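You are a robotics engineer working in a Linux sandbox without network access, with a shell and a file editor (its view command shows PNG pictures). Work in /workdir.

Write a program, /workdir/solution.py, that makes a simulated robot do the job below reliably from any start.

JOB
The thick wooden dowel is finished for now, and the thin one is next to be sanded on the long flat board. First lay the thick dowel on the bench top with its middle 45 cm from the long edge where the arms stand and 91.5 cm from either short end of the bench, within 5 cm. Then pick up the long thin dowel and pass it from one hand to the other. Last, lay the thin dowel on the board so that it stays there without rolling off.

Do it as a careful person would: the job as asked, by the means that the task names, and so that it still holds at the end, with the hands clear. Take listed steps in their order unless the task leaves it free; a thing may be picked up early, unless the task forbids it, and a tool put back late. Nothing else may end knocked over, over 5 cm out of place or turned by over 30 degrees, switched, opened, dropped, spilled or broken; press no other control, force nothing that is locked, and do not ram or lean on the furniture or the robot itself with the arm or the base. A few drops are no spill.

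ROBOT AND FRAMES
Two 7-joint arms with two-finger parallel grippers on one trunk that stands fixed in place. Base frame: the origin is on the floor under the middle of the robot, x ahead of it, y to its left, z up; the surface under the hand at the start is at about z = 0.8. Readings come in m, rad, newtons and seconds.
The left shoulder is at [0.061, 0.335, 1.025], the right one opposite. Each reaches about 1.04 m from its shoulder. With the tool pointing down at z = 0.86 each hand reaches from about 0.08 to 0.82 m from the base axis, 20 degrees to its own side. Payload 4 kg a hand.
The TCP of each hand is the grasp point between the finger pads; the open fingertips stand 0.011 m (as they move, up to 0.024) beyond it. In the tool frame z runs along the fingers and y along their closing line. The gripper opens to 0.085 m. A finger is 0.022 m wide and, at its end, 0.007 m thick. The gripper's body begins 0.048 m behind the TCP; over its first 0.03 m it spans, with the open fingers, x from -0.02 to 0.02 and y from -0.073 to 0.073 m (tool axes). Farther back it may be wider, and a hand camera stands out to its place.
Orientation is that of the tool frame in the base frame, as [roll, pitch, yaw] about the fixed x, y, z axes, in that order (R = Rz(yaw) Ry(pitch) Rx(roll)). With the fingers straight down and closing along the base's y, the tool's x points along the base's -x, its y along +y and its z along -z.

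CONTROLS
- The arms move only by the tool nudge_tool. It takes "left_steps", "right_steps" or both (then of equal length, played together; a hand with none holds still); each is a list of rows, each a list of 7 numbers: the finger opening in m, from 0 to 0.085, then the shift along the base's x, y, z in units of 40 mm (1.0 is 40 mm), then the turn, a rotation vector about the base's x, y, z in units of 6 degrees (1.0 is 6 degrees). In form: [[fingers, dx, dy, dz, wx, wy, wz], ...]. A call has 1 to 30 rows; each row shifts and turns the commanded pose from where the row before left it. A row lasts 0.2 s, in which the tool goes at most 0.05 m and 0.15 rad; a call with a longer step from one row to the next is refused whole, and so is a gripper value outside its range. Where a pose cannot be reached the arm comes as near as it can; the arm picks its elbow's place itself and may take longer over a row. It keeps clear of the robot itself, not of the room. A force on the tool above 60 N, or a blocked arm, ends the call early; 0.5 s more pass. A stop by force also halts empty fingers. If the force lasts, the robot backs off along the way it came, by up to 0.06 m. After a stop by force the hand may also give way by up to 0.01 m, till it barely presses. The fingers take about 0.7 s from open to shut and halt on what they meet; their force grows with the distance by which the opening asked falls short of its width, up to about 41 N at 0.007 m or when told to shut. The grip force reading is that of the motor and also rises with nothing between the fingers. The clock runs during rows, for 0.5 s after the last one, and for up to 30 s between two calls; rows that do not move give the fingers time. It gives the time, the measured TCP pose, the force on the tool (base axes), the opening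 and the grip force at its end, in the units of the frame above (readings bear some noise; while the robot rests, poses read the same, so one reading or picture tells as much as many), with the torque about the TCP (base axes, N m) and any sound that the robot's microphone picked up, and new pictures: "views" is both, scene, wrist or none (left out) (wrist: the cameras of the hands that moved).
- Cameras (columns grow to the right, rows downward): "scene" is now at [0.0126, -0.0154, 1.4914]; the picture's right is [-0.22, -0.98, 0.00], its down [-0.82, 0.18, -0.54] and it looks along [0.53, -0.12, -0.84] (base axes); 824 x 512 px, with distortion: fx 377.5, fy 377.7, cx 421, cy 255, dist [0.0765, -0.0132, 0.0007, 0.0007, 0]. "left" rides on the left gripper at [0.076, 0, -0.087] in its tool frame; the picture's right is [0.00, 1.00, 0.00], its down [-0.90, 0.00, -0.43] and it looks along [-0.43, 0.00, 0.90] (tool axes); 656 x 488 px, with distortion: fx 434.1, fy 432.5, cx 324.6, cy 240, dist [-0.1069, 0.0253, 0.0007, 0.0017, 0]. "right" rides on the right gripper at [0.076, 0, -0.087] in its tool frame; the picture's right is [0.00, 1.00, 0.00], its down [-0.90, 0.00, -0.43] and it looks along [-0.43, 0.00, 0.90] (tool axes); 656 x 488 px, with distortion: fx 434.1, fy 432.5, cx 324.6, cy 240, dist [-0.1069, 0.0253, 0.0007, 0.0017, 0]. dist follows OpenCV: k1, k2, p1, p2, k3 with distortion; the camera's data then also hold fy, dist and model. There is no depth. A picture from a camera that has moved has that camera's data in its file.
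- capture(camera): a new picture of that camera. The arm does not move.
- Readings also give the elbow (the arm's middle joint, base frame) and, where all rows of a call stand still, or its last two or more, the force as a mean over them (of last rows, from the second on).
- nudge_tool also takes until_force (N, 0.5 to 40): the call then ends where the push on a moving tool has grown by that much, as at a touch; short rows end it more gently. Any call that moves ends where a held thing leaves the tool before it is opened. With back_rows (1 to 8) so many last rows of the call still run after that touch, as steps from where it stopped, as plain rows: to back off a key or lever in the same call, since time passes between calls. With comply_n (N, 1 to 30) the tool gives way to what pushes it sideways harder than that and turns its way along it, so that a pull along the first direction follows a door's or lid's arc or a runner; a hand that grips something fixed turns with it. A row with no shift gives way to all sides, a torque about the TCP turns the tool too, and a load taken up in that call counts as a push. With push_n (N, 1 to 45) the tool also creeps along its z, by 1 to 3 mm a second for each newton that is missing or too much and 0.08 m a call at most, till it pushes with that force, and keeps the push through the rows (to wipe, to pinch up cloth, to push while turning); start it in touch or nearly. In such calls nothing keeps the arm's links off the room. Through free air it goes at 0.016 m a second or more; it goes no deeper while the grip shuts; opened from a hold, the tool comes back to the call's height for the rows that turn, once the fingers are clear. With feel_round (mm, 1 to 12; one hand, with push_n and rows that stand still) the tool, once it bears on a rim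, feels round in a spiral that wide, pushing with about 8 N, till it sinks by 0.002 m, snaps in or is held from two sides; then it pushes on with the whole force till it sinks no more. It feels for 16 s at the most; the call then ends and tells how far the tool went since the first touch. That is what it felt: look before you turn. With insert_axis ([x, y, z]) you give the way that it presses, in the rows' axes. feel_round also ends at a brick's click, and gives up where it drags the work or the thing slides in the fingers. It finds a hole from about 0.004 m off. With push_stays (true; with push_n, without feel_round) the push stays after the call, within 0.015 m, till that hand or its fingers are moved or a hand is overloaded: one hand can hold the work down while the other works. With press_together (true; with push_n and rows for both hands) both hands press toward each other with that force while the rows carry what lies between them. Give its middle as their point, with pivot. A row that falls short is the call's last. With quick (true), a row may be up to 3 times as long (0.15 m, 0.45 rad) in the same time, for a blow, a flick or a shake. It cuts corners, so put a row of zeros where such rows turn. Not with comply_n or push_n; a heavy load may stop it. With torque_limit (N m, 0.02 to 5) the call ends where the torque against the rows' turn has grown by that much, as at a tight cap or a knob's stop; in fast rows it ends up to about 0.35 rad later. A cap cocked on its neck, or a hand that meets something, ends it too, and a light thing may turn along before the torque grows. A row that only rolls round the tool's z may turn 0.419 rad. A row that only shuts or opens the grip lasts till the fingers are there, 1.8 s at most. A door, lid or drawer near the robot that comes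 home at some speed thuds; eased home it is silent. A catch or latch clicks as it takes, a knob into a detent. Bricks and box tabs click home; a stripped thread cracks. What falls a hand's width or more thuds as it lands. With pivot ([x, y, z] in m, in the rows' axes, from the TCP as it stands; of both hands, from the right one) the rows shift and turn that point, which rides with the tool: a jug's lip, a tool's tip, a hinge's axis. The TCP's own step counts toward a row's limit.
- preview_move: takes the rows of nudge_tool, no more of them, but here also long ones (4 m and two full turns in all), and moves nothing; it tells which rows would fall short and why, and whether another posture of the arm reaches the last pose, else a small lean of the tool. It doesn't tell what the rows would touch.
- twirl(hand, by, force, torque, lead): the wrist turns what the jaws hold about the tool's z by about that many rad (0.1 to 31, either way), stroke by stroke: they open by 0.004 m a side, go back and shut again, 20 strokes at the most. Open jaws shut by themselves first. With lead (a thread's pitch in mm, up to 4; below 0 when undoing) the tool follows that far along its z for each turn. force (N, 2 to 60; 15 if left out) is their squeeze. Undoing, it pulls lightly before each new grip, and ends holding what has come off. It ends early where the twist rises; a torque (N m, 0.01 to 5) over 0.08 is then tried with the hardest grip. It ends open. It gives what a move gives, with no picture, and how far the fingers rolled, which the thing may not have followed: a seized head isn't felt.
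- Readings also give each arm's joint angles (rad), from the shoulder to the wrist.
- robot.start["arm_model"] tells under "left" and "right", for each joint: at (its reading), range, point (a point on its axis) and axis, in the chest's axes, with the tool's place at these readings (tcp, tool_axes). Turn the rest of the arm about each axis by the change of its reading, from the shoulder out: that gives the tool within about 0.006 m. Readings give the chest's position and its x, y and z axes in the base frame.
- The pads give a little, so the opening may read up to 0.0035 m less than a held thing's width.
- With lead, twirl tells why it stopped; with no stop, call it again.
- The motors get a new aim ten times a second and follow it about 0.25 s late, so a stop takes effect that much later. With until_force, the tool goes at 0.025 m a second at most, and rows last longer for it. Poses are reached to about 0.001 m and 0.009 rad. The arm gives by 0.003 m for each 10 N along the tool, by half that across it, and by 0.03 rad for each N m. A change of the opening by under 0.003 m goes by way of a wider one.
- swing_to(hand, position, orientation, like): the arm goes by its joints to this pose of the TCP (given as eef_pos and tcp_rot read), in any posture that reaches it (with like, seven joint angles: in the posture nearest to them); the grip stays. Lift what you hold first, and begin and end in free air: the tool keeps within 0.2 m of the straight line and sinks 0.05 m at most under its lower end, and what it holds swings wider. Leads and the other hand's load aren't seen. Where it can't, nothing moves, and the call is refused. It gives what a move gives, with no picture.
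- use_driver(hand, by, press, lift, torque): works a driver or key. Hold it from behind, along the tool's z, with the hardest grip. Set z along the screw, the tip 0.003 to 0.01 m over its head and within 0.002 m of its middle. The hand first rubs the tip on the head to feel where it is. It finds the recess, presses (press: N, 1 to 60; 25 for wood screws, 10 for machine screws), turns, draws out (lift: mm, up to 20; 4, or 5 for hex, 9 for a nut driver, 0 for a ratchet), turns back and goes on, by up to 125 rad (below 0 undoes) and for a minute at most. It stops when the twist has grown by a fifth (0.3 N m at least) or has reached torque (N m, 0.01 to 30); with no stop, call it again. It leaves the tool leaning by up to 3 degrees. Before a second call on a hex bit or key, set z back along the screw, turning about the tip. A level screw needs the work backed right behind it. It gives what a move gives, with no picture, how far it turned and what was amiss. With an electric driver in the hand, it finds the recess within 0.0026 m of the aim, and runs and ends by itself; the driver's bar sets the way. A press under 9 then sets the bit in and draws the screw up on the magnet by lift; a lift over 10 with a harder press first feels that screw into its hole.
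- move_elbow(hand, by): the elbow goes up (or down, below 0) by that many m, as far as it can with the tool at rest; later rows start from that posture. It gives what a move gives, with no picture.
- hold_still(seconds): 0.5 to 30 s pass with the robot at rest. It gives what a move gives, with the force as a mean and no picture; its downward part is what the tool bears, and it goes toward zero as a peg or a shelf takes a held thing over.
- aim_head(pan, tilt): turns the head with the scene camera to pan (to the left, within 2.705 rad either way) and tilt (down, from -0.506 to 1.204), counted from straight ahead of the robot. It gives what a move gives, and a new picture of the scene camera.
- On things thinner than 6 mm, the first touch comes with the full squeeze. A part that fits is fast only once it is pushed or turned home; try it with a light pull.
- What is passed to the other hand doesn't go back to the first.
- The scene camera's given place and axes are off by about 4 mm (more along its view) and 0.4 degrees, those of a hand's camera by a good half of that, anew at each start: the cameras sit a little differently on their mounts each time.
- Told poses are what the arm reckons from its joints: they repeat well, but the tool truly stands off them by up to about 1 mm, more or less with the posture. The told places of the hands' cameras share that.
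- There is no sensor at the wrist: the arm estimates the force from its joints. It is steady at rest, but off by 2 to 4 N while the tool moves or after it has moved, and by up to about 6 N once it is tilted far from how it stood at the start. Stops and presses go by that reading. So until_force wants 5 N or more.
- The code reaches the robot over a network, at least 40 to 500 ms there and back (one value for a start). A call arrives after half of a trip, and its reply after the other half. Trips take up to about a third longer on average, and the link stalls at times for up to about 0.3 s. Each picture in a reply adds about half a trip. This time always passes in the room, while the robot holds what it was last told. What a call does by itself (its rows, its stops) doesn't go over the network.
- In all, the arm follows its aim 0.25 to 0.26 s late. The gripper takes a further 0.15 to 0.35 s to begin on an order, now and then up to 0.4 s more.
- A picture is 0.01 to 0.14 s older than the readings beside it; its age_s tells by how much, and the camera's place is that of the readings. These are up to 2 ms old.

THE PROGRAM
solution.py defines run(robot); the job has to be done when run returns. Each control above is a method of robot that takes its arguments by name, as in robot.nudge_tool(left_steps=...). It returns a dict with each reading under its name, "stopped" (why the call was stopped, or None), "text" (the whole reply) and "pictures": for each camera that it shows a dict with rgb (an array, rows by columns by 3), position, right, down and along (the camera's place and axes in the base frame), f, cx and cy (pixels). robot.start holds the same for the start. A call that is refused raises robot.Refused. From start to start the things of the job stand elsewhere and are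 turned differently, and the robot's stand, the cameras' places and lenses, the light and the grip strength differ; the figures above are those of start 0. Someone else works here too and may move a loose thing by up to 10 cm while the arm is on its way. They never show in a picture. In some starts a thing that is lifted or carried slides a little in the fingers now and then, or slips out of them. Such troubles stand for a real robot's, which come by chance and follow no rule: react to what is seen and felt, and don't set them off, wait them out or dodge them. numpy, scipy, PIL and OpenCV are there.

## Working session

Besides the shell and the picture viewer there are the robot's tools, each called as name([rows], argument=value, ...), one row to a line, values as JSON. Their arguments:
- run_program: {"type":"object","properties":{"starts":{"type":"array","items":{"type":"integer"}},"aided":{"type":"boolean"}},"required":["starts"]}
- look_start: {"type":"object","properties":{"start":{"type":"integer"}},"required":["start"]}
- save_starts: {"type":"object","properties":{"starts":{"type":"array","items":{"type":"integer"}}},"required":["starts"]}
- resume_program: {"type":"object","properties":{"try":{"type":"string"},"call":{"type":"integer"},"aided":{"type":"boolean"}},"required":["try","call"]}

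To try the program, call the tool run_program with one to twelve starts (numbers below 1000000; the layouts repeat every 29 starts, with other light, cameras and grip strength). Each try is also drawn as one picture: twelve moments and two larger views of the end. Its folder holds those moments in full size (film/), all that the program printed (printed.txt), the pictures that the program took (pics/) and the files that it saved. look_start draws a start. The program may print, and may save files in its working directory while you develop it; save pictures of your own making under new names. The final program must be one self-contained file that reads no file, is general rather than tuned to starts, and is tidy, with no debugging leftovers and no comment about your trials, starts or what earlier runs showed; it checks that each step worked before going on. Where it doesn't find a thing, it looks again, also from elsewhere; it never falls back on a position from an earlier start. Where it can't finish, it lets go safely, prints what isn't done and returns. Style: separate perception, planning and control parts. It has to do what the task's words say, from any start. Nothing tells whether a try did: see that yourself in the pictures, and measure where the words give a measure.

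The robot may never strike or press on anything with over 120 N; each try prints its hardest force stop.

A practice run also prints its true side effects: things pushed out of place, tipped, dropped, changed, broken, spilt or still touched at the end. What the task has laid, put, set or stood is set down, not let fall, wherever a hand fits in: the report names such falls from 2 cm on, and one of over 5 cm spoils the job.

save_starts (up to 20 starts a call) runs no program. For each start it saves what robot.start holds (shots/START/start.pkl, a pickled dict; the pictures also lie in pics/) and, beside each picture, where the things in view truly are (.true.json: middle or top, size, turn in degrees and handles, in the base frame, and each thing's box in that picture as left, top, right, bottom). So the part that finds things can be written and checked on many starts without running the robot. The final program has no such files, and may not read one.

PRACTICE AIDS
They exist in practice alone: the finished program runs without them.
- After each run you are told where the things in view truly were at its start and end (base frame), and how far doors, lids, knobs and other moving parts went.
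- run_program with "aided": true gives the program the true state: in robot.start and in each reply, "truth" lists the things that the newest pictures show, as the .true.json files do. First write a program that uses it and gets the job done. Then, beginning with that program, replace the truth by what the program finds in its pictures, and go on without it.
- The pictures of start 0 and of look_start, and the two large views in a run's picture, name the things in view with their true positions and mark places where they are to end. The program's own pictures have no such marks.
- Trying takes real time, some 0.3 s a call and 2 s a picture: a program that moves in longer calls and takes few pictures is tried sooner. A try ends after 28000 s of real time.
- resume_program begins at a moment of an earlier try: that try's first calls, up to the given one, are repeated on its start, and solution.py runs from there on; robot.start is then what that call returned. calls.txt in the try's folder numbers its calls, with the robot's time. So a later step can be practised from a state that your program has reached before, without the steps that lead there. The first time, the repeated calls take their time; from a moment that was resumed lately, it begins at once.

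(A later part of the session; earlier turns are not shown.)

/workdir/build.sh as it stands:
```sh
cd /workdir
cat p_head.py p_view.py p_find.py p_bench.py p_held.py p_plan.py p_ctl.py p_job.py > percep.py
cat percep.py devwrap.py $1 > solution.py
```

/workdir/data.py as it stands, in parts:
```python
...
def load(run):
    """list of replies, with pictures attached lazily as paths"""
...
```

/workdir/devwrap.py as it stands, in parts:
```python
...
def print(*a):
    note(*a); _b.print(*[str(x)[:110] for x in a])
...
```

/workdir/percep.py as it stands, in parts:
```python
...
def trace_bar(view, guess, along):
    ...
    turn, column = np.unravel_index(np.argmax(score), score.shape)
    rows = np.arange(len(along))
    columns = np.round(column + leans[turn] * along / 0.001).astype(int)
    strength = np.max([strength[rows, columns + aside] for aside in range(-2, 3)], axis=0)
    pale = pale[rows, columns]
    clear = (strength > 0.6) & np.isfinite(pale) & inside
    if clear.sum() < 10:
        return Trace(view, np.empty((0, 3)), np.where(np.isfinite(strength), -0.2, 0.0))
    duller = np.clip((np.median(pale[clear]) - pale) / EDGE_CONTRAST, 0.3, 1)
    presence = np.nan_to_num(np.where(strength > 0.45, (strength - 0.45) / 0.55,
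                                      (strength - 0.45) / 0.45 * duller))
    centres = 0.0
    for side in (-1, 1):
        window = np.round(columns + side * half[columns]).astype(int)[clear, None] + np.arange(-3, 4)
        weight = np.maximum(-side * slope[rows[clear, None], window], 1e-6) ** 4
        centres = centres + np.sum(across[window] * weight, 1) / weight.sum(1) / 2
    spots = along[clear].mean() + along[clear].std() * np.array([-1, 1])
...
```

run_program(starts=[12,4,25,9,3,2,6,8], aided=true)

```text
start 12: the program ran to its end; ended at 328 s after 157 calls; force stops 0; side effects: none; picture: runs/017_start12/film.png
truly, at the start (base frame, m): thick four-spot dowel middle [0.216, 0.078, 0.854], turned 92.0 degrees; bench top top [0.44, 0.045, 0.8], turned 90.0 degrees; thin dowel middle [0.438, -0.219, 0.808], turned -89.0 degrees; backer board top top [0.231, -0.032, 0.838], turned 93.0 degrees; spare bar clamp middle [0.613, -0.638, 0.811], turned -80.0 degrees; spare bar clamp release lever middle [0.546, -0.574, 0.81], turned to -0.0 degrees (shut 0.0, open 22.0); cordless drill middle [0.299, -0.558, 0.936], turned -62.0 degrees; drill speed switch middle [0.307, -0.572, 1.028], slid to 0.0 (shut 0.0, open 0.014); spare bar clamp trigger middle [0.519, -0.609, 0.811], turned to -0.0 degrees (shut 0.0, open 24.0); spare bar clamp sliding jaw middle [0.566, -0.621, 0.811], slid to 0.035 (shut 0.0, open 0.155); battery pack middle [0.298, -0.556, 0.823], turned -62.0 degrees; drill chuck middle [0.356, -0.665, 0.996], turned to 0.0 degrees (shut 0.0, open 360.0); backer board middle [0.231, -0.032, 0.819], turned 93.0 degrees
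truly, at the end (base frame, m): thick four-spot dowel middle [0.598, 0.045, 0.816], turned 90.0 degrees; bench top top [0.44, 0.045, 0.8], turned 90.0 degrees; thin dowel middle [0.234, -0.016, 0.846], turned -87.0 degrees; backer board top top [0.231, -0.032, 0.838], turned 93.0 degrees; drill speed switch middle [0.307, -0.572, 1.028], slid to 0.0 (shut 0.0, open 0.014); drill direction switch middle [0.302, -0.55, 0.962], slid to 0.006 (shut -0.006, open 0.006); cordless drill middle [0.299, -0.558, 0.936], turned -62.0 degrees; drill chuck middle [0.356, -0.665, 0.996], turned to 0.0 degrees (shut 0.0, open 360.0); pencil middle [0.365, 0.5, 0.804], turned 114.0 degrees; coarse sanding block middle [0.47, 0.59, 0.816], turned 102.0 degrees; battery pack middle [0.298, -0.556, 0.823], turned -62.0 degrees; spare bar clamp release lever middle [0.546, -0.574, 0.81], turned to -0.0 degrees (shut 0.0, open 22.0); spare bar clamp trigger middle [0.519, -0.609, 0.811], turned to -0.0 degrees (shut 0.0, open 24.0); spare bar clamp middle [0.613, -0.638, 0.811], turned -80.0 degrees
truly, parts that move: spare bar clamp release lever turns from 0 (shut) to 22 (open) degrees: -0 at the start, -0 to -0 on the way, -0 at the end; drill speed switch slides from 0 (shut) to 14 (open) mm: 0 at the start, 0 to 0 on the way, 0 at the end; spare bar clamp trigger turns from 0 (shut) to 24 (open) degrees: -0 at the start, -0 to -0 on the way, -0 at the end; spare bar clamp sliding jaw slides from 0 (shut) to 155 (open) mm: 35 at the start, 35 to 35 on the way, 35 at the end; drill chuck turns from 0 (shut) to 360 (open) degrees: 0 at the start, 0 to 0 on the way, 0 at the end; drill direction switch slides from -6 (shut) to 6 (open) mm: 6 at the start, 6 to 6 on the way, 6 at the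 end
Setback: the left hand does not hold the thick dowel
Setback: the left hand does not hold the thick dowel
The job is done.

start 4: the program ran to its end; ended at 226 s after 112 calls; force stops 0; side effects: none; picture: runs/017_start4/film.png
truly, at the start (base frame, m): thick four-spot dowel middle [0.266, 0.078, 0.854], turned 92.0 degrees; bench top top [0.49, 0.045, 0.8], turned 90.0 degrees; thin dowel middle [0.489, -0.179, 0.808], turned -91.0 degrees; backer board top top [0.281, -0.032, 0.838], turned 93.0 degrees; cordless drill middle [0.349, -0.558, 0.936], turned -62.0 degrees; drill speed switch middle [0.357, -0.572, 1.028], slid to 0.0 (shut 0.0, open 0.014); backer board middle [0.281, -0.032, 0.819], turned 93.0 degrees; battery pack middle [0.348, -0.556, 0.823], turned -62.0 degrees; spare bar clamp release lever middle [0.596, -0.574, 0.81], turned to -0.0 degrees (shut 0.0, open 22.0); spare bar clamp middle [0.663, -0.638, 0.811], turned -80.0 degrees; spare bar clamp trigger middle [0.569, -0.609, 0.811], turned to -0.0 degrees (shut 0.0, open 24.0); drill chuck middle [0.406, -0.665, 0.996], turned to 0.0 degrees (shut 0.0, open 360.0); spare bar clamp sliding jaw middle [0.616, -0.621, 0.811], slid to 0.035 (shut 0.0, open 0.155); pencil middle [0.415, 0.5, 0.804], turned 114.0 degrees
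truly, at the end (base frame, m): thick four-spot dowel middle [0.65, 0.052, 0.816], turned 90.0 degrees; bench top top [0.49, 0.045, 0.8], turned 90.0 degrees; thin dowel middle [0.281, -0.012, 0.846], turned -87.0 degrees; backer board top top [0.281, -0.032, 0.838], turned 93.0 degrees; drill speed switch middle [0.357, -0.572, 1.028], slid to 0.0 (shut 0.0, open 0.014); drill direction switch middle [0.352, -0.55, 0.962], slid to 0.006 (shut -0.006, open 0.006); cordless drill middle [0.349, -0.558, 0.936], turned -62.0 degrees; pencil middle [0.415, 0.5, 0.804], turned 114.0 degrees; battery pack middle [0.348, -0.556, 0.823], turned -62.0 degrees; coarse sanding block middle [0.52, 0.59, 0.816], turned 102.0 degrees; tape measure middle [0.29, 0.62, 0.833], turned 110.0 degrees; spare bar clamp release lever middle [0.596, -0.574, 0.81], turned to -0.0 degrees (shut 0.0, open 22.0)
truly, parts that move: drill speed switch slides from 0 (shut) to 14 (open) mm: 0 at the start, 0 to 0 on the way, 0 at the end; spare bar clamp release lever turns from 0 (shut) to 22 (open) degrees: -0 at the start, -0 to -0 on the way, -0 at the end; spare bar clamp trigger turns from 0 (shut) to 24 (open) degrees: -0 at the start, -0 to -0 on the way, -0 at the end; drill chuck turns from 0 (shut) to 360 (open) degrees: 0 at the start, 0 to 0 on the way, 0 at the end; spare bar clamp sliding jaw slides from 0 (shut) to 155 (open) mm: 35 at the start, 35 to 35 on the way, 35 at the end; drill direction switch slides from -6 (shut) to 6 (open) mm: 6 at the start, 6 to 6 on the way, 6 at the end
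Setback: the left hand does not hold the thick dowel
The job is done.

start 25: the program ran to its end; ended at 209 s after 113 calls; force stops 0; side effects: none; picture: runs/017_start25/film.png
truly, at the start (base frame, m): thick four-spot dowel middle [0.316, 0.028, 0.854], turned 92.0 degrees; bench top top [0.54, -0.005, 0.8], turned 90.0 degrees; thin dowel middle [0.59, -0.155, 0.808], turned -95.0 degrees; backer board top top [0.331, -0.082, 0.838], turned 93.0 degrees; backer board middle [0.331, -0.082, 0.819], turned 93.0 degrees; drill speed switch middle [0.407, -0.622, 1.028], slid to 0.0 (shut 0.0, open 0.014); cordless drill middle [0.399, -0.608, 0.936], turned -62.0 degrees; pencil middle [0.465, 0.45, 0.804], turned 114.0 degrees; battery pack middle [0.398, -0.606, 0.823], turned -62.0 degrees; coarse sanding block middle [0.57, 0.54, 0.816], turned 102.0 degrees
truly, at the end (base frame, m): thick four-spot dowel middle [0.7, -0.014, 0.816], turned 90.0 degrees; bench top top [0.54, -0.005, 0.8], turned 90.0 degrees; thin dowel middle [0.333, -0.075, 0.846], turned -87.0 degrees; backer board top top [0.331, -0.082, 0.838], turned 93.0 degrees; drill speed switch middle [0.407, -0.622, 1.028], slid to 0.0 (shut 0.0, open 0.014); cordless drill middle [0.399, -0.608, 0.936], turned -62.0 degrees; drill chuck middle [0.456, -0.715, 0.996], turned to 0.0 degrees (shut 0.0, open 360.0); pencil middle [0.465, 0.45, 0.804], turned 114.0 degrees; tape measure middle [0.34, 0.57, 0.833], turned 110.0 degrees; battery pack middle [0.398, -0.606, 0.823], turned -62.0 degrees; coarse sanding block middle [0.57, 0.54, 0.816], turned 102.0 degrees
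truly, parts that move: drill speed switch slides from 0 (shut) to 14 (open) mm: 0 at the start, 0 to 0 on the way, 0 at the end; drill chuck turns from 0 (shut) to 360 (open) degrees: 0 at the start, 0 to 0 on the way, 0 at the end; spare bar clamp release lever turns from 0 (shut) to 22 (open) degrees: -0 at the start, -0 to -0 on the way, -0 at the end; spare bar clamp trigger turns from 0 (shut) to 24 (open) degrees: -0 at the start, -0 to -0 on the way, -0 at the end
Setback: the left hand does not hold the thin dowel
The job is done.

start 9: the program ran to its end; ended at 338 s after 158 calls; force stops 0; side effects: none; picture: runs/017_start9/film.png
truly, at the start (base frame, m): thick four-spot dowel middle [0.316, 0.078, 0.854], turned 92.0 degrees; bench top top [0.54, 0.045, 0.8], turned 90.0 degrees; thin dowel middle [0.578, -0.074, 0.808], turned 96.0 degrees; backer board top top [0.331, -0.032, 0.838], turned 93.0 degrees; backer board middle [0.331, -0.032, 0.819], turned 93.0 degrees; pencil middle [0.465, 0.5, 0.804], turned 114.0 degrees; coarse sanding block middle [0.57, 0.59, 0.816], turned 102.0 degrees; tape measure middle [0.34, 0.62, 0.833], turned 110.0 degrees; cordless drill middle [0.399, -0.558, 0.936], turned -62.0 degrees; drill speed switch middle [0.407, -0.572, 1.028], slid to 0.0 (shut 0.0, open 0.014)
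truly, at the end (base frame, m): thick four-spot dowel middle [0.705, 0.047, 0.816], turned 90.0 degrees; bench top top [0.54, 0.045, 0.8], turned 90.0 degrees; thin dowel middle [0.326, 0.004, 0.846], turned 93.0 degrees; backer board top top [0.331, -0.032, 0.838], turned 93.0 degrees; drill speed switch middle [0.407, -0.572, 1.028], slid to 0.0 (shut 0.0, open 0.014); cordless drill middle [0.399, -0.558, 0.936], turned -62.0 degrees; drill chuck middle [0.456, -0.665, 0.996], turned to 0.0 degrees (shut 0.0, open 360.0); battery pack middle [0.398, -0.556, 0.823], turned -62.0 degrees; pencil middle [0.465, 0.5, 0.804], turned 114.0 degrees; tape measure middle [0.34, 0.62, 0.833], turned 110.0 degrees; coarse sanding block middle [0.57, 0.59, 0.816], turned 102.0 degrees
truly, parts that move: drill speed switch slides from 0 (shut) to 14 (open) mm: 0 at the start, 0 to 0 on the way, 0 at the end; drill chuck turns from 0 (shut) to 360 (open) degrees: 0 at the start, 0 to 0 on the way, 0 at the end; spare bar clamp release lever turns from 0 (shut) to 22 (open) degrees: -0 at the start, -0 to -0 on the way, -0 at the end
Setback: the right hand does not hold the thin dowel
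Setback: the left hand does not hold the thin dowel
The job is done.

start 3: the program ran to its end; ended at 393 s after 190 calls; force stops 0; side effects: none; picture: runs/017_start3/film.png
truly, at the start (base frame, m): thick four-spot dowel middle [0.216, 0.128, 0.854], turned 92.0 degrees; bench top top [0.44, 0.095, 0.8], turned 90.0 degrees; thin dowel middle [0.45, -0.005, 0.808], turned 85.0 degrees; backer board top top [0.231, 0.018, 0.838], turned 93.0 degrees; backer board middle [0.231, 0.018, 0.819], turned 93.0 degrees; pencil middle [0.365, 0.55, 0.804], turned 114.0 degrees; cordless drill middle [0.299, -0.508, 0.936], turned -62.0 degrees; drill speed switch middle [0.307, -0.522, 1.028], slid to 0.0 (shut 0.0, open 0.014); coarse sanding block middle [0.47, 0.64, 0.816], turned 102.0 degrees
truly, at the end (base frame, m): thick four-spot dowel middle [0.598, 0.085, 0.816], turned 90.0 degrees; bench top top [0.44, 0.095, 0.8], turned 90.0 degrees; thin dowel middle [0.233, 0.04, 0.846], turned 93.0 degrees; backer board top top [0.231, 0.018, 0.838], turned 93.0 degrees; drill speed switch middle [0.307, -0.522, 1.028], slid to 0.0 (shut 0.0, open 0.014); drill direction switch middle [0.302, -0.5, 0.962], slid to 0.006 (shut -0.006, open 0.006); drill chuck middle [0.356, -0.615, 0.996], turned to 0.0 degrees (shut 0.0, open 360.0); cordless drill middle [0.299, -0.508, 0.936], turned -62.0 degrees; battery pack middle [0.298, -0.506, 0.823], turned -62.0 degrees; spare bar clamp release lever middle [0.546, -0.524, 0.81], turned to -0.0 degrees (shut 0.0, open 22.0); spare bar clamp trigger middle [0.519, -0.559, 0.811], turned to -0.0 degrees (shut 0.0, open 24.0); pencil middle [0.365, 0.55, 0.804], turned 114.0 degrees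; spare bar clamp middle [0.613, -0.588, 0.811], turned -80.0 degrees; spare bar clamp sliding jaw middle [0.566, -0.571, 0.811], slid to 0.035 (shut 0.0, open 0.155); coarse sanding block middle [0.47, 0.64, 0.816], turned 102.0 degrees
truly, parts that move: drill speed switch slides from 0 (shut) to 14 (open) mm: 0 at the start, 0 to 0 on the way, 0 at the end; drill chuck turns from 0 (shut) to 360 (open) degrees: 0 at the start, 0 to 0 on the way, 0 at the end; spare bar clamp release lever turns from 0 (shut) to 22 (open) degrees: -0 at the start, -0 to -0 on the way, -0 at the end; spare bar clamp trigger turns from 0 (shut) to 24 (open) degrees: -0 at the start, -0 to -0 on the way, -0 at the end; spare bar clamp sliding jaw slides from 0 (shut) to 155 (open) mm: 35 at the start, 35 to 35 on the way, 35 at the end; drill direction switch slides from -6 (shut) to 6 (open) mm: 6 at the start, 6 to 6 on the way, 6 at the end
Setback: the right hand does not hold the thin dowel
The job is done.

start 2: the program ran to its end; ended at 196 s after 99 calls; force stops 0; side effects: none; picture: runs/017_start2/film.png
truly, at the start (base frame, m): thick four-spot dowel middle [0.216, 0.028, 0.854], turned 92.0 degrees; bench top top [0.44, -0.005, 0.8], turned 90.0 degrees; thin dowel middle [0.423, -0.195, 0.808], turned -86.0 degrees; backer board top top [0.231, -0.082, 0.838], turned 93.0 degrees; drill speed switch middle [0.307, -0.622, 1.028], slid to 0.0 (shut 0.0, open 0.014); cordless drill middle [0.299, -0.608, 0.936], turned -62.0 degrees; pencil middle [0.365, 0.45, 0.804], turned 114.0 degrees; backer board middle [0.231, -0.082, 0.819], turned 93.0 degrees; spare bar clamp middle [0.613, -0.688, 0.811], turned -80.0 degrees; spare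 bar clamp release lever middle [0.546, -0.624, 0.81], turned to -0.0 degrees (shut 0.0, open 22.0); battery pack middle [0.298, -0.606, 0.823], turned -62.0 degrees; coarse sanding block middle [0.47, 0.54, 0.816], turned 102.0 degrees; drill chuck middle [0.356, -0.715, 0.996], turned to 0.0 degrees (shut 0.0, open 360.0)
truly, at the end (base frame, m): thick four-spot dowel middle [0.6, 0.008, 0.816], turned 90.0 degrees; bench top top [0.44, -0.005, 0.8], turned 90.0 degrees; thin dowel middle [0.231, -0.069, 0.846], turned -87.0 degrees; backer board top top [0.231, -0.082, 0.838], turned 93.0 degrees; drill speed switch middle [0.307, -0.622, 1.028], slid to 0.0 (shut 0.0, open 0.014); cordless drill middle [0.299, -0.608, 0.936], turned -62.0 degrees; drill chuck middle [0.356, -0.715, 0.996], turned to 0.0 degrees (shut 0.0, open 360.0); coarse sanding block middle [0.47, 0.54, 0.816], turned 102.0 degrees; pencil middle [0.365, 0.45, 0.804], turned 114.0 degrees; battery pack middle [0.298, -0.606, 0.823], turned -62.0 degrees; fine sanding block middle [0.6, 0.58, 0.816], turned 82.0 degrees; tape measure middle [0.24, 0.57, 0.833], turned 110.0 degrees
truly, parts that move: drill speed switch slides from 0 (shut) to 14 (open) mm: 0 at the start, 0 to 0 on the way, 0 at the end; spare bar clamp release lever turns from 0 (shut) to 22 (open) degrees: -0 at the start, -0 to -0 on the way, -0 at the end; drill chuck turns from 0 (shut) to 360 (open) degrees: 0 at the start, 0 to 0 on the way, 0 at the end; spare bar clamp trigger turns from 0 (shut) to 24 (open) degrees: -0 at the start, -0 to -0 on the way, -0 at the end; spare bar clamp sliding jaw slides from 0 (shut) to 155 (open) mm: 35 at the start, 35 to 35 on the way, 35 at the end
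The job is done.

start 6: the program ran to its end; ended at 199 s after 99 calls; force stops 0; side effects: none; picture: runs/017_start6/film.png
truly, at the start (base frame, m): thick four-spot dowel middle [0.316, 0.128, 0.854], turned 92.0 degrees; bench top top [0.54, 0.095, 0.8], turned 90.0 degrees; thin dowel middle [0.541, -0.004, 0.808], turned 92.0 degrees; backer board top top [0.331, 0.018, 0.838], turned 93.0 degrees; backer board middle [0.331, 0.018, 0.819], turned 93.0 degrees; cordless drill middle [0.399, -0.508, 0.936], turned -62.0 degrees; drill speed switch middle [0.407, -0.522, 1.028], slid to 0.0 (shut 0.0, open 0.014); pencil middle [0.465, 0.55, 0.804], turned 114.0 degrees; battery pack middle [0.398, -0.506, 0.823], turned -62.0 degrees; spare bar clamp middle [0.713, -0.588, 0.811], turned -80.0 degrees; spare bar clamp release lever middle [0.646, -0.524, 0.81], turned to -0.0 degrees (shut 0.0, open 22.0)
truly, at the end (base frame, m): thick four-spot dowel middle [0.694, 0.095, 0.816], turned 90.0 degrees; bench top top [0.54, 0.095, 0.8], turned 90.0 degrees; thin dowel middle [0.325, 0.054, 0.846], turned 93.0 degrees; backer board top top [0.331, 0.018, 0.838], turned 93.0 degrees; drill speed switch middle [0.407, -0.522, 1.028], slid to 0.0 (shut 0.0, open 0.014); drill direction switch middle [0.402, -0.5, 0.962], slid to 0.006 (shut -0.006, open 0.006); cordless drill middle [0.399, -0.508, 0.936], turned -62.0 degrees; drill chuck middle [0.456, -0.615, 0.996], turned to 0.0 degrees (shut 0.0, open 360.0); battery pack middle [0.398, -0.506, 0.823], turned -62.0 degrees; pencil middle [0.465, 0.55, 0.804], turned 114.0 degrees; spare bar clamp trigger middle [0.619, -0.559, 0.811], turned to -0.0 degrees (shut 0.0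, open 24.0)
truly, parts that move: drill speed switch slides from 0 (shut) to 14 (open) mm: 0 at the start, 0 to 0 on the way, 0 at the end; spare bar clamp release lever turns from 0 (shut) to 22 (open) degrees: -0 at the start, -0 to -0 on the way, -0 at the end; drill chuck turns from 0 (shut) to 360 (open) degrees: 0 at the start, 0 to 0 on the way, 0 at the end; spare bar clamp trigger turns from 0 (shut) to 24 (open) degrees: -0 at the start, -0 to -0 on the way, -0 at the end; drill direction switch slides from -6 (shut) to 6 (open) mm: 6 at the start, 6 to 6 on the way, 6 at the end
The job is done.

start 8: the program ran to its end; ended at 178 s after 101 calls; force stops 0; side effects: none; picture: runs/017_start8/film.png
truly, at the start (base frame, m): thick four-spot dowel middle [0.316, 0.028, 0.854], turned 92.0 degrees; bench top top [0.54, -0.005, 0.8], turned 90.0 degrees; thin dowel middle [0.527, -0.163, 0.808], turned 95.0 degrees; backer board top top [0.331, -0.082, 0.838], turned 93.0 degrees; backer board middle [0.331, -0.082, 0.819], turned 93.0 degrees; pencil middle [0.465, 0.45, 0.804], turned 114.0 degrees; drill speed switch middle [0.407, -0.622, 1.028], slid to 0.0 (shut 0.0, open 0.014); cordless drill middle [0.399, -0.608, 0.936], turned -62.0 degrees
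truly, at the end (base frame, m): thick four-spot dowel middle [0.697, -0.009, 0.816], turned 90.0 degrees; bench top top [0.54, -0.005, 0.8], turned 90.0 degrees; thin dowel middle [0.333, -0.07, 0.846], turned 93.0 degrees; backer board top top [0.331, -0.082, 0.838], turned 93.0 degrees; drill speed switch middle [0.407, -0.622, 1.028], slid to 0.0 (shut 0.0, open 0.014); cordless drill middle [0.399, -0.608, 0.936], turned -62.0 degrees; drill chuck middle [0.456, -0.715, 0.996], turned to 0.0 degrees (shut 0.0, open 360.0); pencil middle [0.465, 0.45, 0.804], turned 114.0 degrees; tape measure middle [0.34, 0.57, 0.833], turned 110.0 degrees; battery pack middle [0.398, -0.606, 0.823], turned -62.0 degrees; coarse sanding block middle [0.57, 0.54, 0.816], turned 102.0 degrees
truly, parts that move: drill speed switch slides from 0 (shut) to 14 (open) mm: 0 at the start, 0 to 0 on the way, 0 at the end; drill chuck turns from 0 (shut) to 360 (open) degrees: 0 at the start, 0 to 0 on the way, 0 at the end; spare bar clamp release lever turns from 0 (shut) to 22 (open) degrees: -0 at the start, -0 to -0 on the way, -0 at the end; spare bar clamp trigger turns from 0 (shut) to 24 (open) degrees: -0 at the start, -0 to -0 on the way, -0 at the end
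The job is done.
```

```bash
cd /workdir && python rep.py runs/017_start* | cut -c1-900
```

```text
== runs/017_start12 grip 43.5 t 326.1 min elbow z 1.282 1.3541 q7 -2.889 -2.117
   worst {'board': [4.9, 7.9, 0.0, 1.6], 'thick dowel': [6.4, 5.5, 0.0, 0.7], 'thin dowel': [6.9, 4.5, 0.0, 0.4]}
   [0] plan 12 [('lay_thick', 'N', -0.02)] None None | [15] support -0.0001 | [18] found board [0.2387, -0.0276, 0.819, 91.81, 0.0] err [ 4.   7.9  0.  -1.2] advance/advance/lay_thick/pick/locate/look/view | [21] Setback: the left hand does not hold the thick dowel | [36] support 0.0001 | [39] found board [0.237, -0.0275, 0.819, 92.12, 0.0] err [ 4.2  6.2  0.  -0.9] advance/advance/lay_thick/pick/locate/look/view | [46] injected drop | [46] Setback: the left hand does not hold the thick dowel | [54] make room [('thick dowel', 0.03)] | [58] found board [0.2344, -0.0274, 0.819, 94.58, 0.0] err [4.4 3.6 0.  1.6] advance/advance/make_room/make_room/pick/locate/look/view | [60] support 0.0003 | [63] found board [0.2343, -0.027, 0.819, 94.57, 0.0] err [4.8 3.6 0.  1.6] advance/advance/make_room/make_room/pick/locate/look/view | [82] support 0.0005 | [85] found board [0.2381, -0.0268, 0.819, 91
   stop 22 review/survey/park/rise stopped in row 3 (left hand): the held thing left the tool; the commanded pose is now the measured one
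   moved 46 advance/advance/lay_thick/bring_over/carry/move/nudge_tool thick four-spot dowel [0.33  0.011 0.816] [0.302 0.011 0.816] 91.0 92
== runs/017_start2 grip 24.2 t 194.7 min elbow z 1.2639 1.3751 q7 -2.869 -2.011
   worst {'board': [-3.9, -2.9, 0.0, -0.6], 'thick dowel': [4.0, 1.1, 0.0, -0.4], 'thin dowel': [7.0, 1.3, 0.0, -0.8]}
   [0] plan 2 [] None (0.06, 0.07) | [9] faked | [19] support -0.0006 | [43] faked | [53] support 0.0003 | [63] level G(right al-58.9 ab17.6 p-0.19) | [71] level G(left al63.0 ab15.1 p0.08) | [99] The job is done.
== runs/017_start25 grip 37.3 t 207.9 min elbow z 1.157 1.326 q7 -2.74 -1.918
   worst {'board': [4.0, 2.6, 0.0, 0.7], 'thick dowel': [2.0, 3.0, 0.0, 0.5], 'thin dowel': [-3.8, 3.4, 0.0, 0.2]}
   [0] plan 25 [('lay_thin', 'B', 0.1)] None None | [15] support 0.0002 | [45] support 0.0004 | [55] level G(right al-59.0 ab17.7 p0.12) | [63] level G(left al69.0 ab16.0 p0.03) | [66] injected drop | [66] Setback: the left hand does not hold the thin dowel | [80] support -0.0001 | [113] The job is done.
== runs/017_start3 grip 44.2 t 392.0 min elbow z 1.285 1.2729 q7 -2.862 -2.487
   worst {'board': [6.1, 7.6, 0.0, -1.0], 'thick dowel': [249.3, 5.3, -2.9, 3.2], 'thin dowel': [5.0, 1.8, 0.0, 0.7]}
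   [0] plan 3 [] (0.44, 1) None | [9] make room [('thin dowel', 0.138)] | [15] support 0.0003 | [24] pre-moved | [37] support -0.0004 | [62] found thick dowel [0.2165, 0.2379, 0.854, 96.18, 0.0] err [109.8   5.3   0.    3.2] review/survey/look_around/view | [62] make room [('thin dowel', -0.1)] | [68] support 0.0001 | [84] found thick dowel [0.2023, 0.3769, 0.8511, 94.04, -5.3] err [249.3  -1.7  -2.9   1. ] review/survey/look_around/view | [94] support 0.0000 | [97] found board [0.2384, 0.0225, 0.819, 92.04, 0.0] err [ 4.1  7.6  0.  -1. ] advance/advance/lay_thick/pick/locate/look/view | [123] support 0.0001 | [130] Setback: the right hand does not hold the thin dowel | [144] support 0.0002 | [154] level G(right al-61.0 ab18.0 p0.07) | [162] level G(left al63.0 ab17.8 p-0.18) | [190] The job is done.
   stop 130 advance/advance/pass_thin/lift/carry/move stopped in row 10 (right hand): the held thing left the tool; the commanded pose is now the measured one
== runs/017_start4 grip 39.4 t 224.4 min elbow z 1.245 1.37 q7 -2.752 -2.066
   worst {'board': [6.0, 0.4, 0.0, 0.3], 'thick dowel': [7.9, 2.8, 0.0, 0.5], 'thin dowel': [11.0, 2.2, 0.0, -0.8]}
   [0] plan 4 [('lay_thick', 'B', 0.09)] None None | [15] support -0.0001 | [23] injected drop | [23] Setback: the left hand does not hold the thick dowel | [37] support 0.0003 | [66] support 0.0006 | [76] level G(right al-53.0 ab16.6 p-0.06) | [84] level G(left al69.0 ab15.5 p-0.03) | [112] The job is done.
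== runs/017_start6 grip 33.4 t 197.7 min elbow z 1.2147 1.3181 q7 -2.641 -2.126
   worst {'board': [8.3, -5.7, 0.0, -0.8], 'thick dowel': [14.1, -2.8, 0.0, -0.7], 'thin dowel': [7.5, -3.2, 0.0, 0.5]}
   [0] plan 6 [] None (-0.08, -0.05) | [9] faked | [19] support -0.0003 | [43] faked | [53] support 0.0013 | [63] level G(right al-61.1 ab17.5 p0.33) | [71] level G(left al60.8 ab15.8 p0.20) | [99] The job is done.
== runs/017_start8 grip 30.3 t 177.2 min elbow z 1.152 1.351 q7 -2.724 -1.99
   worst {'board': [-5.8, -4.1, 0.0, 0.7], 'thick dowel': [-4.3, 2.3, 0.0, 0.9], 'thin dowel': [-5.1, 2.5, 0.0, -0.4]}
   [0] plan 8 [] None (0.0, 0.1) | [9] faked | [19] support -0.0002 | [44] faked | [54] support 0.0002 | [64] level G(right al-59.0 ab18.9 p0.00) | [72] level G(left al61.0 ab16.3 p-0.06) | [101] The job is done.
== runs/017_start9 grip 31.3 t 335.4 min elbow z 1.1859 1.3119 q7 -2.644 -1.984
   worst {'board': [6.3, -3.8, 0.0, 0.2], 'thick dowel': [6.1, -2.4, 0.0, 0.4], 'thin dowel': [7.0, -3.0, 0.0, -0.5]}
   [0] plan 9 [('pass_thin', 'N', 0.0), ('lay_thin', 'B', 0.08)] None None | [15] support 0.0005 | [45] support -0.0000 | [54] injected drop | [54] Setback: the right hand does not hold the thin dowel | [68] support 0.0002 | [78] level G(right al-59.0 ab17.6 p-0.00) | [86] level G(left al63.0 ab16.6 p-0.12) | [89] injected drop | [89] Setback: the left hand does not hold the thin dowel | [97] make room [('thin dowel', 0.025), ('thick dowel', 0.045)] | [103] support 0.0003 | [125] support 0.0001 | [158] The job is done.
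```

```bash
cd /workdir && python dbg2.py runs/017_start3 84 K; python -c "
from data import *
L=load('runs/017_start3'); print(L[0]['arm_model']['left']['range'])"
```

```text
from truth (np.float64(0.5792060009448817), Bar(shape=Shape(name='thick dowel', length=0.762, width=0.032, height=0.032, round=True), middle=array([0.2171939 , 0.23219805, 0.854     ]), axis=array([-0.10640717,  0.99432264,  0.        ])))
0.8 [0.184 0.366 0.816] 95.0 0.5632880124118756
0.838 [0.2   0.384 0.854] 94.1 0.579297338291024
[[-3.05433, 3.05433], [-2.19911, 2.19911], [-3.05433, 3.05433], [0.03491, 2.53073], [-3.05433, 3.05433], [-2.04204, 2.04204], [-3.05433, 3.05433]]
```

View /workdir/v/a.png

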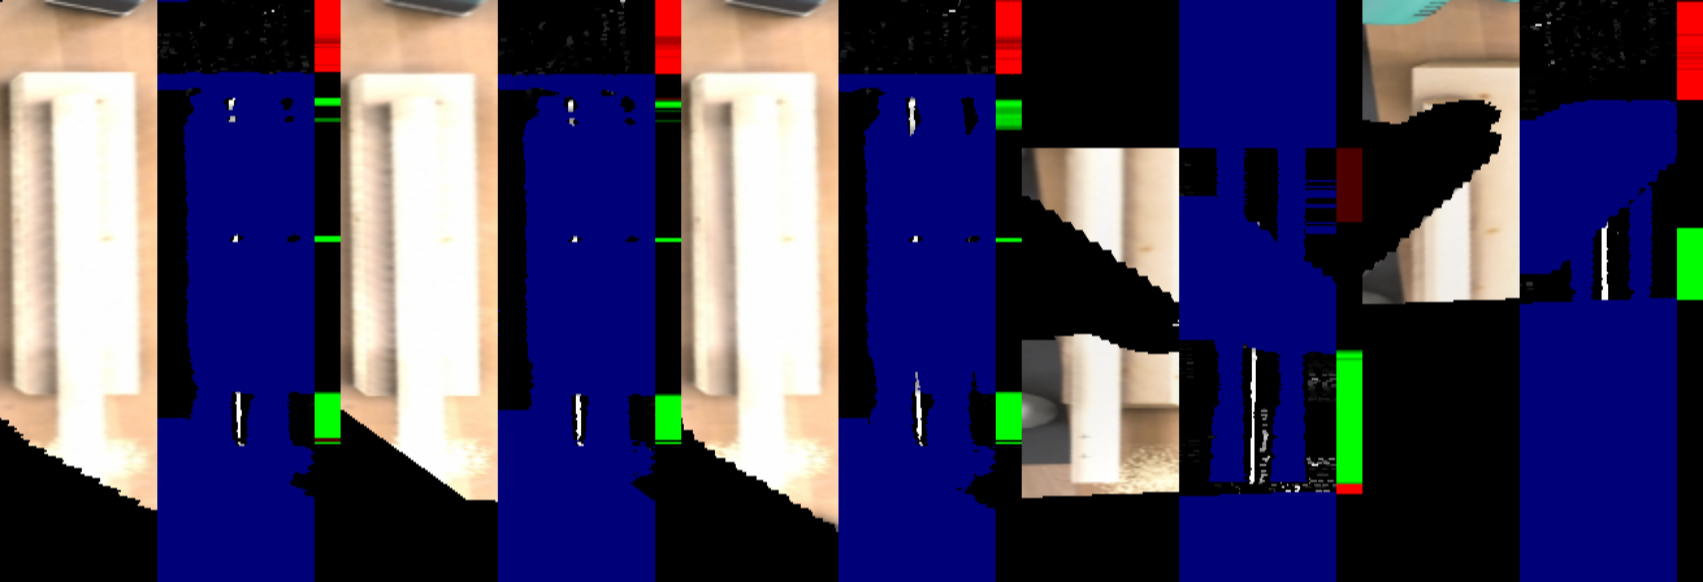

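```bash
cd /workdir && for v in "a 0.3 1" "b 0.1 2" "c 0.1 3" "d 0.05 2"; do set -- $v; sed "s|/ EDGE_CONTRAST, 0.3, 1)|/ EDGE_CONTRAST, $2, $3)|" percep.py > pv_$1.py; done; grep -n "duller = " pv_*.py; for v in a b c d; do echo == $v; python ev4.py mod=pv_$v runs/017_start3 runs/017_start12 | cut -c1-170; done
```

```text
pv_a.py:338:    duller = np.clip((np.median(pale[clear]) - pale) / EDGE_CONTRAST, 0.3, 1)
pv_b.py:338:    duller = np.clip((np.median(pale[clear]) - pale) / EDGE_CONTRAST, 0.1, 2)
pv_c.py:338:    duller = np.clip((np.median(pale[clear]) - pale) / EDGE_CONTRAST, 0.1, 3)
pv_d.py:338:    duller = np.clip((np.median(pale[clear]) - pale) / EDGE_CONTRAST, 0.05, 2)
== a
017_start3 40 ce/lay_thick/pick/locate/look/view thick [0.34, 0.0, 0.83, 0.0, 1.04]
017_start3 62 review/survey/look_around/view thick [0.47, 106.58, 5.55, 0.0, 3.13]
017_start3 84 review/survey/look_around/view thick [0.48, 109.23, 5.21, 0.0, 3.14]
017_start3 97 ce/lay_thick/pick/locate/look/view backe [0.62, 4.01, 7.58, 0.0, -0.96]
017_start3 97 ce/lay_thick/pick/locate/look/view thick [0.36, 0.0, 0.16, 0.0, 0.62]
017_start12 18 ce/lay_thick/pick/locate/look/view backe [0.55, 3.97, 7.95, 0.0, -1.21]
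017_start12 85 ce/lay_thick/pick/locate/look/view backe [0.65, 6.0, 7.32, 0.0, -1.44]
backer board top 47 share pct0,5,50 [0.5  0.52 0.77] abs err 50 [4.  2.6 0.  0.3] 95 [6.  7.1 0.  1.4] max [8.  8.  0.  1.6]
thick four-spot dowel 24 share pct0,5,50 [0.34 0.37 0.7 ] abs err 50 [2.1 0.9 0.  0.4] 95 [91.5  5.5  0.   2.8] max [109.2   5.6   0.    3.1]
thin dowel 26 share pct0,5,50 [0.82 0.83 0.9 ] abs err 50 [2.2 0.8 0.  0.2] 95 [6.  4.4 0.  0.6] max [7.9 4.5 0.  0.7]
79 s
== b
017_start3 40 ce/lay_thick/pick/locate/look/view thick [0.34, 0.0, 0.83, 0.0, 1.04]
017_start3 97 ce/lay_thick/pick/locate/look/view backe [0.6, 6.0, 7.73, 0.0, -0.97]
017_start3 97 ce/lay_thick/pick/locate/look/view thick [0.36, 0.0, 0.16, 0.0, 0.62]
017_start12 18 ce/lay_thick/pick/locate/look/view backe [0.57, 1.98, 7.74, 0.0, -1.17]
017_start12 85 ce/lay_thick/pick/locate/look/view backe [0.65, 6.0, 7.32, 0.0, -1.44]
backer board top 47 share pct0,5,50 [0.5  0.52 0.77] abs err 50 [6.  2.6 0.  0.3] 95 [8.  7.1 0.  1.4] max [8.  7.7 0.  1.6]
thick four-spot dowel 24 share pct0,5,50 [0.34 0.38 0.7 ] abs err 50 [2.1 0.9 0.  0.4] 95 [6.3 5.1 0.  0.7] max [6.4 5.5 0.  1. ]
thin dowel 26 share pct0,5,50 [0.82 0.82 0.9 ] abs err 50 [3.  0.8 0.  0.2] 95 [6.  4.4 0.  0.6] max [6.  4.5 0.  0.7]
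72 s
== c
017_start3 40 ce/lay_thick/pick/locate/look/view thick [0.34, 0.0, 0.83, 0.0, 1.04]
017_start3 97 ce/lay_thick/pick/locate/look/view backe [0.6, 6.0, 7.73, 0.0, -0.97]
017_start3 97 ce/lay_thick/pick/locate/look/view thick [0.36, 0.0, 0.16, 0.0, 0.62]
017_start12 18 ce/lay_thick/pick/locate/look/view backe [0.57, 1.98, 7.74, 0.0, -1.17]
017_start12 85 ce/lay_thick/pick/locate/look/view backe [0.65, 6.0, 7.32, 0.0, -1.44]
backer board top 47 share pct0,5,50 [0.5  0.52 0.77] abs err 50 [6.  2.6 0.  0.3] 95 [8.  7.1 0.  1.4] max [8.  7.7 0.  1.6]
thick four-spot dowel 24 share pct0,5,50 [0.34 0.38 0.7 ] abs err 50 [2.1 0.9 0.  0.4] 95 [6.3 5.1 0.  0.7] max [6.4 5.5 0.  1. ]
thin dowel 26 share pct0,5,50 [0.81 0.82 0.9 ] abs err 50 [3.  0.8 0.  0.2] 95 [6.  4.4 0.  0.6] max [6.  4.5 0.  0.7]
80 s
== d
017_start3 40 ce/lay_thick/pick/locate/look/view thick [0.34, 0.0, 0.83, 0.0, 1.04]
017_start3 97 ce/lay_thick/pick/locate/look/view backe [0.61, 6.0, 7.73, 0.0, -0.97]
017_start3 97 ce/lay_thick/pick/locate/look/view thick [0.36, 0.0, 0.16, 0.0, 0.62]
017_start12 18 ce/lay_thick/pick/locate/look/view backe [0.57, 1.98, 7.74, 0.0, -1.17]
017_start12 85 ce/lay_thick/pick/locate/look/view backe [0.65, 6.0, 7.32, 0.0, -1.44]
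backer board top 47 share pct0,5,50 [0.5  0.52 0.77] abs err 50 [6.  2.6 0.  0.3] 95 [8.  7.1 0.  1.4] max [8.  7.7 0.  1.6]
thick four-spot dowel 24 share pct0,5,50 [0.34 0.38 0.7 ] abs err 50 [2.2 0.9 0.  0.4] 95 [6.3 5.1 0.  0.7] max [6.4 5.5 0.  1. ]
thin dowel 26 share pct0,5,50 [0.82 0.82 0.9 ] abs err 50 [3.  0.8 0.  0.2] 95 [6.  4.4 0.  0.6] max [6.  4.5 0.  0.7]
92 s
```

```bash
cd /workdir && R=$(ls -d runs/00[6-9]_* runs/015_* runs/016_* runs/017_* | grep -v 016_start12); (for v in b a; do for g in "1 1" "1.25 1.25" "0.55 0.55" "1.25 0.7"; do set -- $g; echo "== $v gains $g"; python ev4.py mod=pv_$v first=1 gs=$1 gh=$2 low=.33 $R | cut -c1-170; done; done; echo "== b all"; python ev4.py mod=pv_b low=.36 $R | cut -c1-170) > reg.txt 2>&1; cat reg.txt
```

```text
Still running in the background as job /tmp/bash_jobs.1000/dbe1edd4820b (pid 5937).
```

```bash
cd /workdir && cat reg.txt
```

```text
== b gains 1 1
backer board top 50 share pct0,5,50 [0.87 0.88 0.96] abs err 50 [3.9 1.1 0.  0.2] 95 [6.2 3.2 0.  0.5] max [8.1 3.9 0.  0.6]
thick four-spot dowel 50 share pct0,5,50 [0.61 0.76 0.86] abs err 50 [4.7 1.4 0.  0.5] 95 [9.7 3.3 0.  0.9] max [14.1  4.6  0.   0.9]
thin dowel 50 share pct0,5,50 [0.9  0.92 0.96] abs err 50 [3.3 1.2 0.  0.3] 95 [7.4 3.2 0.  0.6] max [7.9 4.9 0.  0.7]
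104 s
== b gains 1.25 1.25
backer board top 50 share pct0,5,50 [0.86 0.87 0.96] abs err 50 [3.9 1.1 0.  0.2] 95 [6.2 3.2 0.  0.5] max [8.1 3.9 0.  0.6]
thick four-spot dowel 50 share pct0,5,50 [0.42 0.64 0.83] abs err 50 [4.7 1.4 0.  0.5] 95 [9.5 3.3 0.  0.9] max [14.1  5.   0.   1.1]
thin dowel 50 share pct0,5,50 [0.9  0.92 0.96] abs err 50 [3.  1.3 0.  0.3] 95 [7.2 3.3 0.  0.5] max [8.  5.  0.  0.7]
119 s
== b gains 0.55 0.55
009_start3 9 review/survey/look_around/view thick [0.44, 143.29, 2.92, 0.0, 3.43]
017_start3 9 review/survey/look_around/view thick [0.44, 143.29, 2.88, 0.0, 3.4]
backer board top 50 share pct0,5,50 [0.86 0.88 0.96] abs err 50 [2.2 1.1 0.  0.2] 95 [6.2 3.2 0.  0.5] max [8.1 3.9 0.  0.6]
thick four-spot dowel 50 share pct0,5,50 [0.44 0.75 0.87] abs err 50 [4.  1.5 0.  0.5] 95 [13.2  3.3  0.   0.9] max [143.3   4.7   0.    3.4]
thin dowel 50 share pct0,5,50 [0.9  0.92 0.96] abs err 50 [3.1 1.2 0.  0.3] 95 [7.3 3.2 0.  0.6] max [7.9 4.9 0.  0.7]
104 s
== b gains 1.25 0.7
006_start15 9 review/survey/look_around/view thick [0.42, 105.62, 5.12, 0.0, 3.85]
backer board top 50 share pct0,5,50 [0.87 0.88 0.96] abs err 50 [3.  1.1 0.  0.2] 95 [6.3 3.3 0.  0.5] max [8.1 3.9 0.  0.6]
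thick four-spot dowel 50 share pct0,5,50 [0.42 0.63 0.82] abs err 50 [4.6 1.4 0.  0.5] 95 [12.5  3.4  0.   1. ] max [105.6   5.1   0.    3.8]
thin dowel 50 share pct0,5,50 [0.9  0.92 0.96] abs err 50 [2.9 1.2 0.  0.3] 95 [7.4 3.2 0.  0.6] max [8.  4.9 0.  0.7]
97 s
== a gains 1 1
backer board top 50 share pct0,5,50 [0.87 0.89 0.96] abs err 50 [3.9 1.1 0.  0.2] 95 [6.2 3.2 0.  0.5] max [8.1 3.9 0.  0.6]
thick four-spot dowel 50 share pct0,5,50 [0.59 0.74 0.86] abs err 50 [4.8 1.4 0.  0.5] 95 [9.7 3.3 0.  0.9] max [14.1  4.6  0.   0.9]
thin dowel 50 share pct0,5,50 [0.9  0.92 0.97] abs err 50 [4.  1.2 0.  0.3] 95 [7.4 3.2 0.  0.6] max [7.9 4.9 0.  0.7]
85 s
== a gains 1.25 1.25
backer board top 50 share pct0,5,50 [0.86 0.89 0.96] abs err 50 [4.  1.1 0.  0.2] 95 [6.3 3.2 0.  0.5] max [8.1 3.9 0.  0.6]
thick four-spot dowel 50 share pct0,5,50 [0.4  0.64 0.83] abs err 50 [4.6 1.5 0.  0.5] 95 [11.2  3.6  0.   1.1] max [14.1  5.   0.   1.6]
thin dowel 50 share pct0,5,50 [0.9  0.92 0.97] abs err 50 [3.8 1.3 0.  0.3] 95 [7.2 3.3 0.  0.5] max [8.  5.  0.  0.7]
111 s
== a gains 0.55 0.55
009_start3 9 review/survey/look_around/view thick [0.42, 151.23, 2.48, 0.0, 3.43]
017_start3 9 review/survey/look_around/view thick [0.42, 151.23, 2.46, 0.0, 3.43]
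backer board top 50 share pct0,5,50 [0.86 0.89 0.96] abs err 50 [2.1 1.1 0.  0.2] 95 [6.2 3.2 0.  0.5] max [8.1 3.9 0.  0.6]
thick four-spot dowel 50 share pct0,5,50 [0.42 0.73 0.86] abs err 50 [4.  1.5 0.  0.5] 95 [13.2  3.3  0.   0.9] max [151.2   4.7   0.    3.4]
thin dowel 50 share pct0,5,50 [0.9  0.92 0.97] abs err 50 [4.  1.2 0.  0.3] 95 [7.7 3.2 0.  0.5] max [7.9 4.9 0.  0.7]
90 s
== a gains 1.25 0.7
006_start15 9 review/survey/look_around/view thick [0.42, 105.63, 5.23, 0.0, 3.86]
008_start59 9 review/survey/look_around/view thick [0.77, 22.89, 2.19, 0.0, 0.73]
009_start3 9 review/survey/look_around/view thick [0.46, 105.63, 3.73, 0.0, 3.83]
017_start3 9 review/survey/look_around/view thick [0.46, 105.63, 3.72, 0.0, 3.83]
backer board top 50 share pct0,5,50 [0.87 0.89 0.96] abs err 50 [4.  1.1 0.  0.2] 95 [6.3 3.3 0.  0.5] max [8.1 3.9 0.  0.6]
thick four-spot dowel 50 share pct0,5,50 [0.42 0.5  0.82] abs err 50 [4.1 1.5 0.  0.5] 95 [68.4  3.7  0.   2.5] max [105.6   5.2   0.    3.9]
thin dowel 50 share pct0,5,50 [0.9  0.92 0.97] abs err 50 [3.1 1.2 0.  0.3] 95 [7.4 3.2 0.  0.6] max [8.  4.9 0.  0.7]
92 s
== b all
```

```bash
cd /workdir && sed -n '/== b all/,$p' reg.txt; sed -i 's|/ EDGE_CONTRAST, 0.3, 1)|/ EDGE_CONTRAST, 0.1, 2)|' p_find.py; sh build.sh; python dbg2.py runs/017_start3 9 K .55 .55
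```

```text
== b all
006_start15 18 ce/lay_thick/pick/locate/look/view backe [0.47, 2.01, 8.65, 0.0, -0.73]
006_start15 52 advance/pass_thin/level/look/view thin  [0.41, 15.94, 50.71, -85.0, 0.48]
006_start15 62 advance/pass_thin/level/look/view thin  [0.55, 20.0, 6.4, -85.0, 0.08]
006_start7 51 advance/pass_thin/level/look/view thin  [0.3, -252.0, 7.09, -83.0, 0.32]
006_start7 61 advance/pass_thin/level/look/view thin  [0.49, 17.92, 6.23, -81.0, -0.36]
007_start39 51 advance/pass_thin/level/look/view thin  [0.3, 308.0, 7.6, -83.0, -0.21]
007_start39 61 advance/pass_thin/level/look/view thin  [0.28, 8.0, 10.07, -81.0, 0.34]
007_start40 51 advance/pass_thin/level/look/view thin  [0.4, -4.0, 61.56, -84.0, 0.37]
007_start40 61 advance/pass_thin/level/look/view thin  [0.52, 5.93, 4.18, -84.0, -0.88]
007_start43 51 advance/pass_thin/level/look/view backe [0.59, 0.0, -7.69, 0.0, 0.62]
007_start43 51 advance/pass_thin/level/look/view thin  [0.3, -246.0, 7.8, -83.0, 0.6]
007_start43 61 advance/pass_thin/level/look/view thin  [-1, 0, 0, 0, 0]
007_start45 71 advance/pass_thin/level/look/view thin  [0.3, -255.98, 12.84, -85.0, 1.13]
007_start45 81 advance/pass_thin/level/look/view thin  [-1, 0, 0, 0, 0]
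007_start46 51 advance/pass_thin/level/look/view thin  [0.39, 2.0, 62.26, -85.0, -0.22]
007_start46 61 advance/pass_thin/level/look/view thin  [0.57, 1.95, 4.92, -84.0, -0.97]
007_start47 51 advance/pass_thin/level/look/view thin  [0.3, -251.55, 7.17, -83.0, 0.45]
007_start47 61 advance/pass_thin/level/look/view thin  [0.28, -6.18, 6.62, -84.0, 1.02]
007_start48 52 advance/pass_thin/level/look/view thin  [0.3, -252.0, 6.41, -83.0, 0.07]
007_start48 62 advance/pass_thin/level/look/view thin  [-1, 0, 0, 0, 0]
007_start49 52 advance/pass_thin/level/look/view thin  [0.33, 6.0, 61.54, -84.0, -0.04]
007_start49 62 advance/pass_thin/level/look/view thin  [0.5, 11.97, 4.62, -84.0, -0.42]
007_start50 90 advance/pass_thin/level/look/view thin  [0.3, -252.0, 8.21, -84.0, 0.09]
007_start50 100 advance/pass_thin/level/look/view thin  [-1, 0, 0, 0, 0]
007_start51 52 advance/pass_thin/level/look/view thin  [0.31, -246.01, 4.77, -84.0, 0.03]
007_start51 62 advance/pass_thin/level/look/view thin  [-1, 0, 0, 0, 0]
007_start52 51 advance/pass_thin/level/look/view thin  [-1, 0, 0, 0, 0]
007_start52 61 advance/pass_thin/level/look/view thin  [0.51, 5.99, 9.13, -83.0, 0.47]
007_start53 13 ce/lay_thick/pick/locate/look/view backe [0.57, 0.0, 7.31, 0.0, 0.11]
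007_start53 51 advance/pass_thin/level/look/view thin  [0.34, 12.05, 61.86, -84.0, 0.21]
007_start53 61 advance/pass_thin/level/look/view thin  [0.56, -148.02, 8.71, -84.0, -0.59]
016_start13 18 ce/lay_thick/pick/locate/look/view backe [0.73, -2.01, 7.86, 0.0, -1.55]
017_start12 18 ce/lay_thick/pick/locate/look/view backe [0.57, 1.98, 7.74, 0.0, -1.17]
017_start12 85 ce/lay_thick/pick/locate/look/view backe [0.65, 6.0, 7.32, 0.0, -1.44]
017_start3 40 ce/lay_thick/pick/locate/look/view thick [0.34, 0.0, 0.83, 0.0, 1.04]
017_start3 97 ce/lay_thick/pick/locate/look/view backe [0.6, 6.0, 7.73, 0.0, -0.97]
017_start3 97 ce/lay_thick/pick/locate/look/view thick [0.36, 0.0, 0.16, 0.0, 0.62]
backer board top 796 share pct0,5,50 [0.45 0.52 0.84] abs err 50 [4.  1.8 0.  0.2] 95 [8.  4.7 0.  0.8] max [12.   8.6  0.   2. ]
thick four-spot dowel 371 share pct0,5,50 [0.34 0.58 0.86] abs err 50 [4.  0.9 0.  0.4] 95 [9.8 3.3 0.  0.9] max [15.   5.5  0.   1.5]
thin dowel 488 share pct0,5,50 [-1.    0.53  0.92] abs err 50 [4.  1.1 0.  0.3] 95 [10.   4.7  0.   0.7] max [308.   62.3  85.    1.1]
921 s
from truth (np.float64(0.7004934306167142), Bar(shape=Shape(name='thick dowel', length=0.762, width=0.032, height=0.032, round=True), middle=array([0.21678461, 0.13203071, 0.854     ]), axis=array([-0.04625931,  0.99892947,  0.        ])))
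0.8 [0.182 0.402 0.816] 94.6 0.26891117766009853
0.838 [0.204 0.378 0.854] 93.7 0.5221471171458296
```

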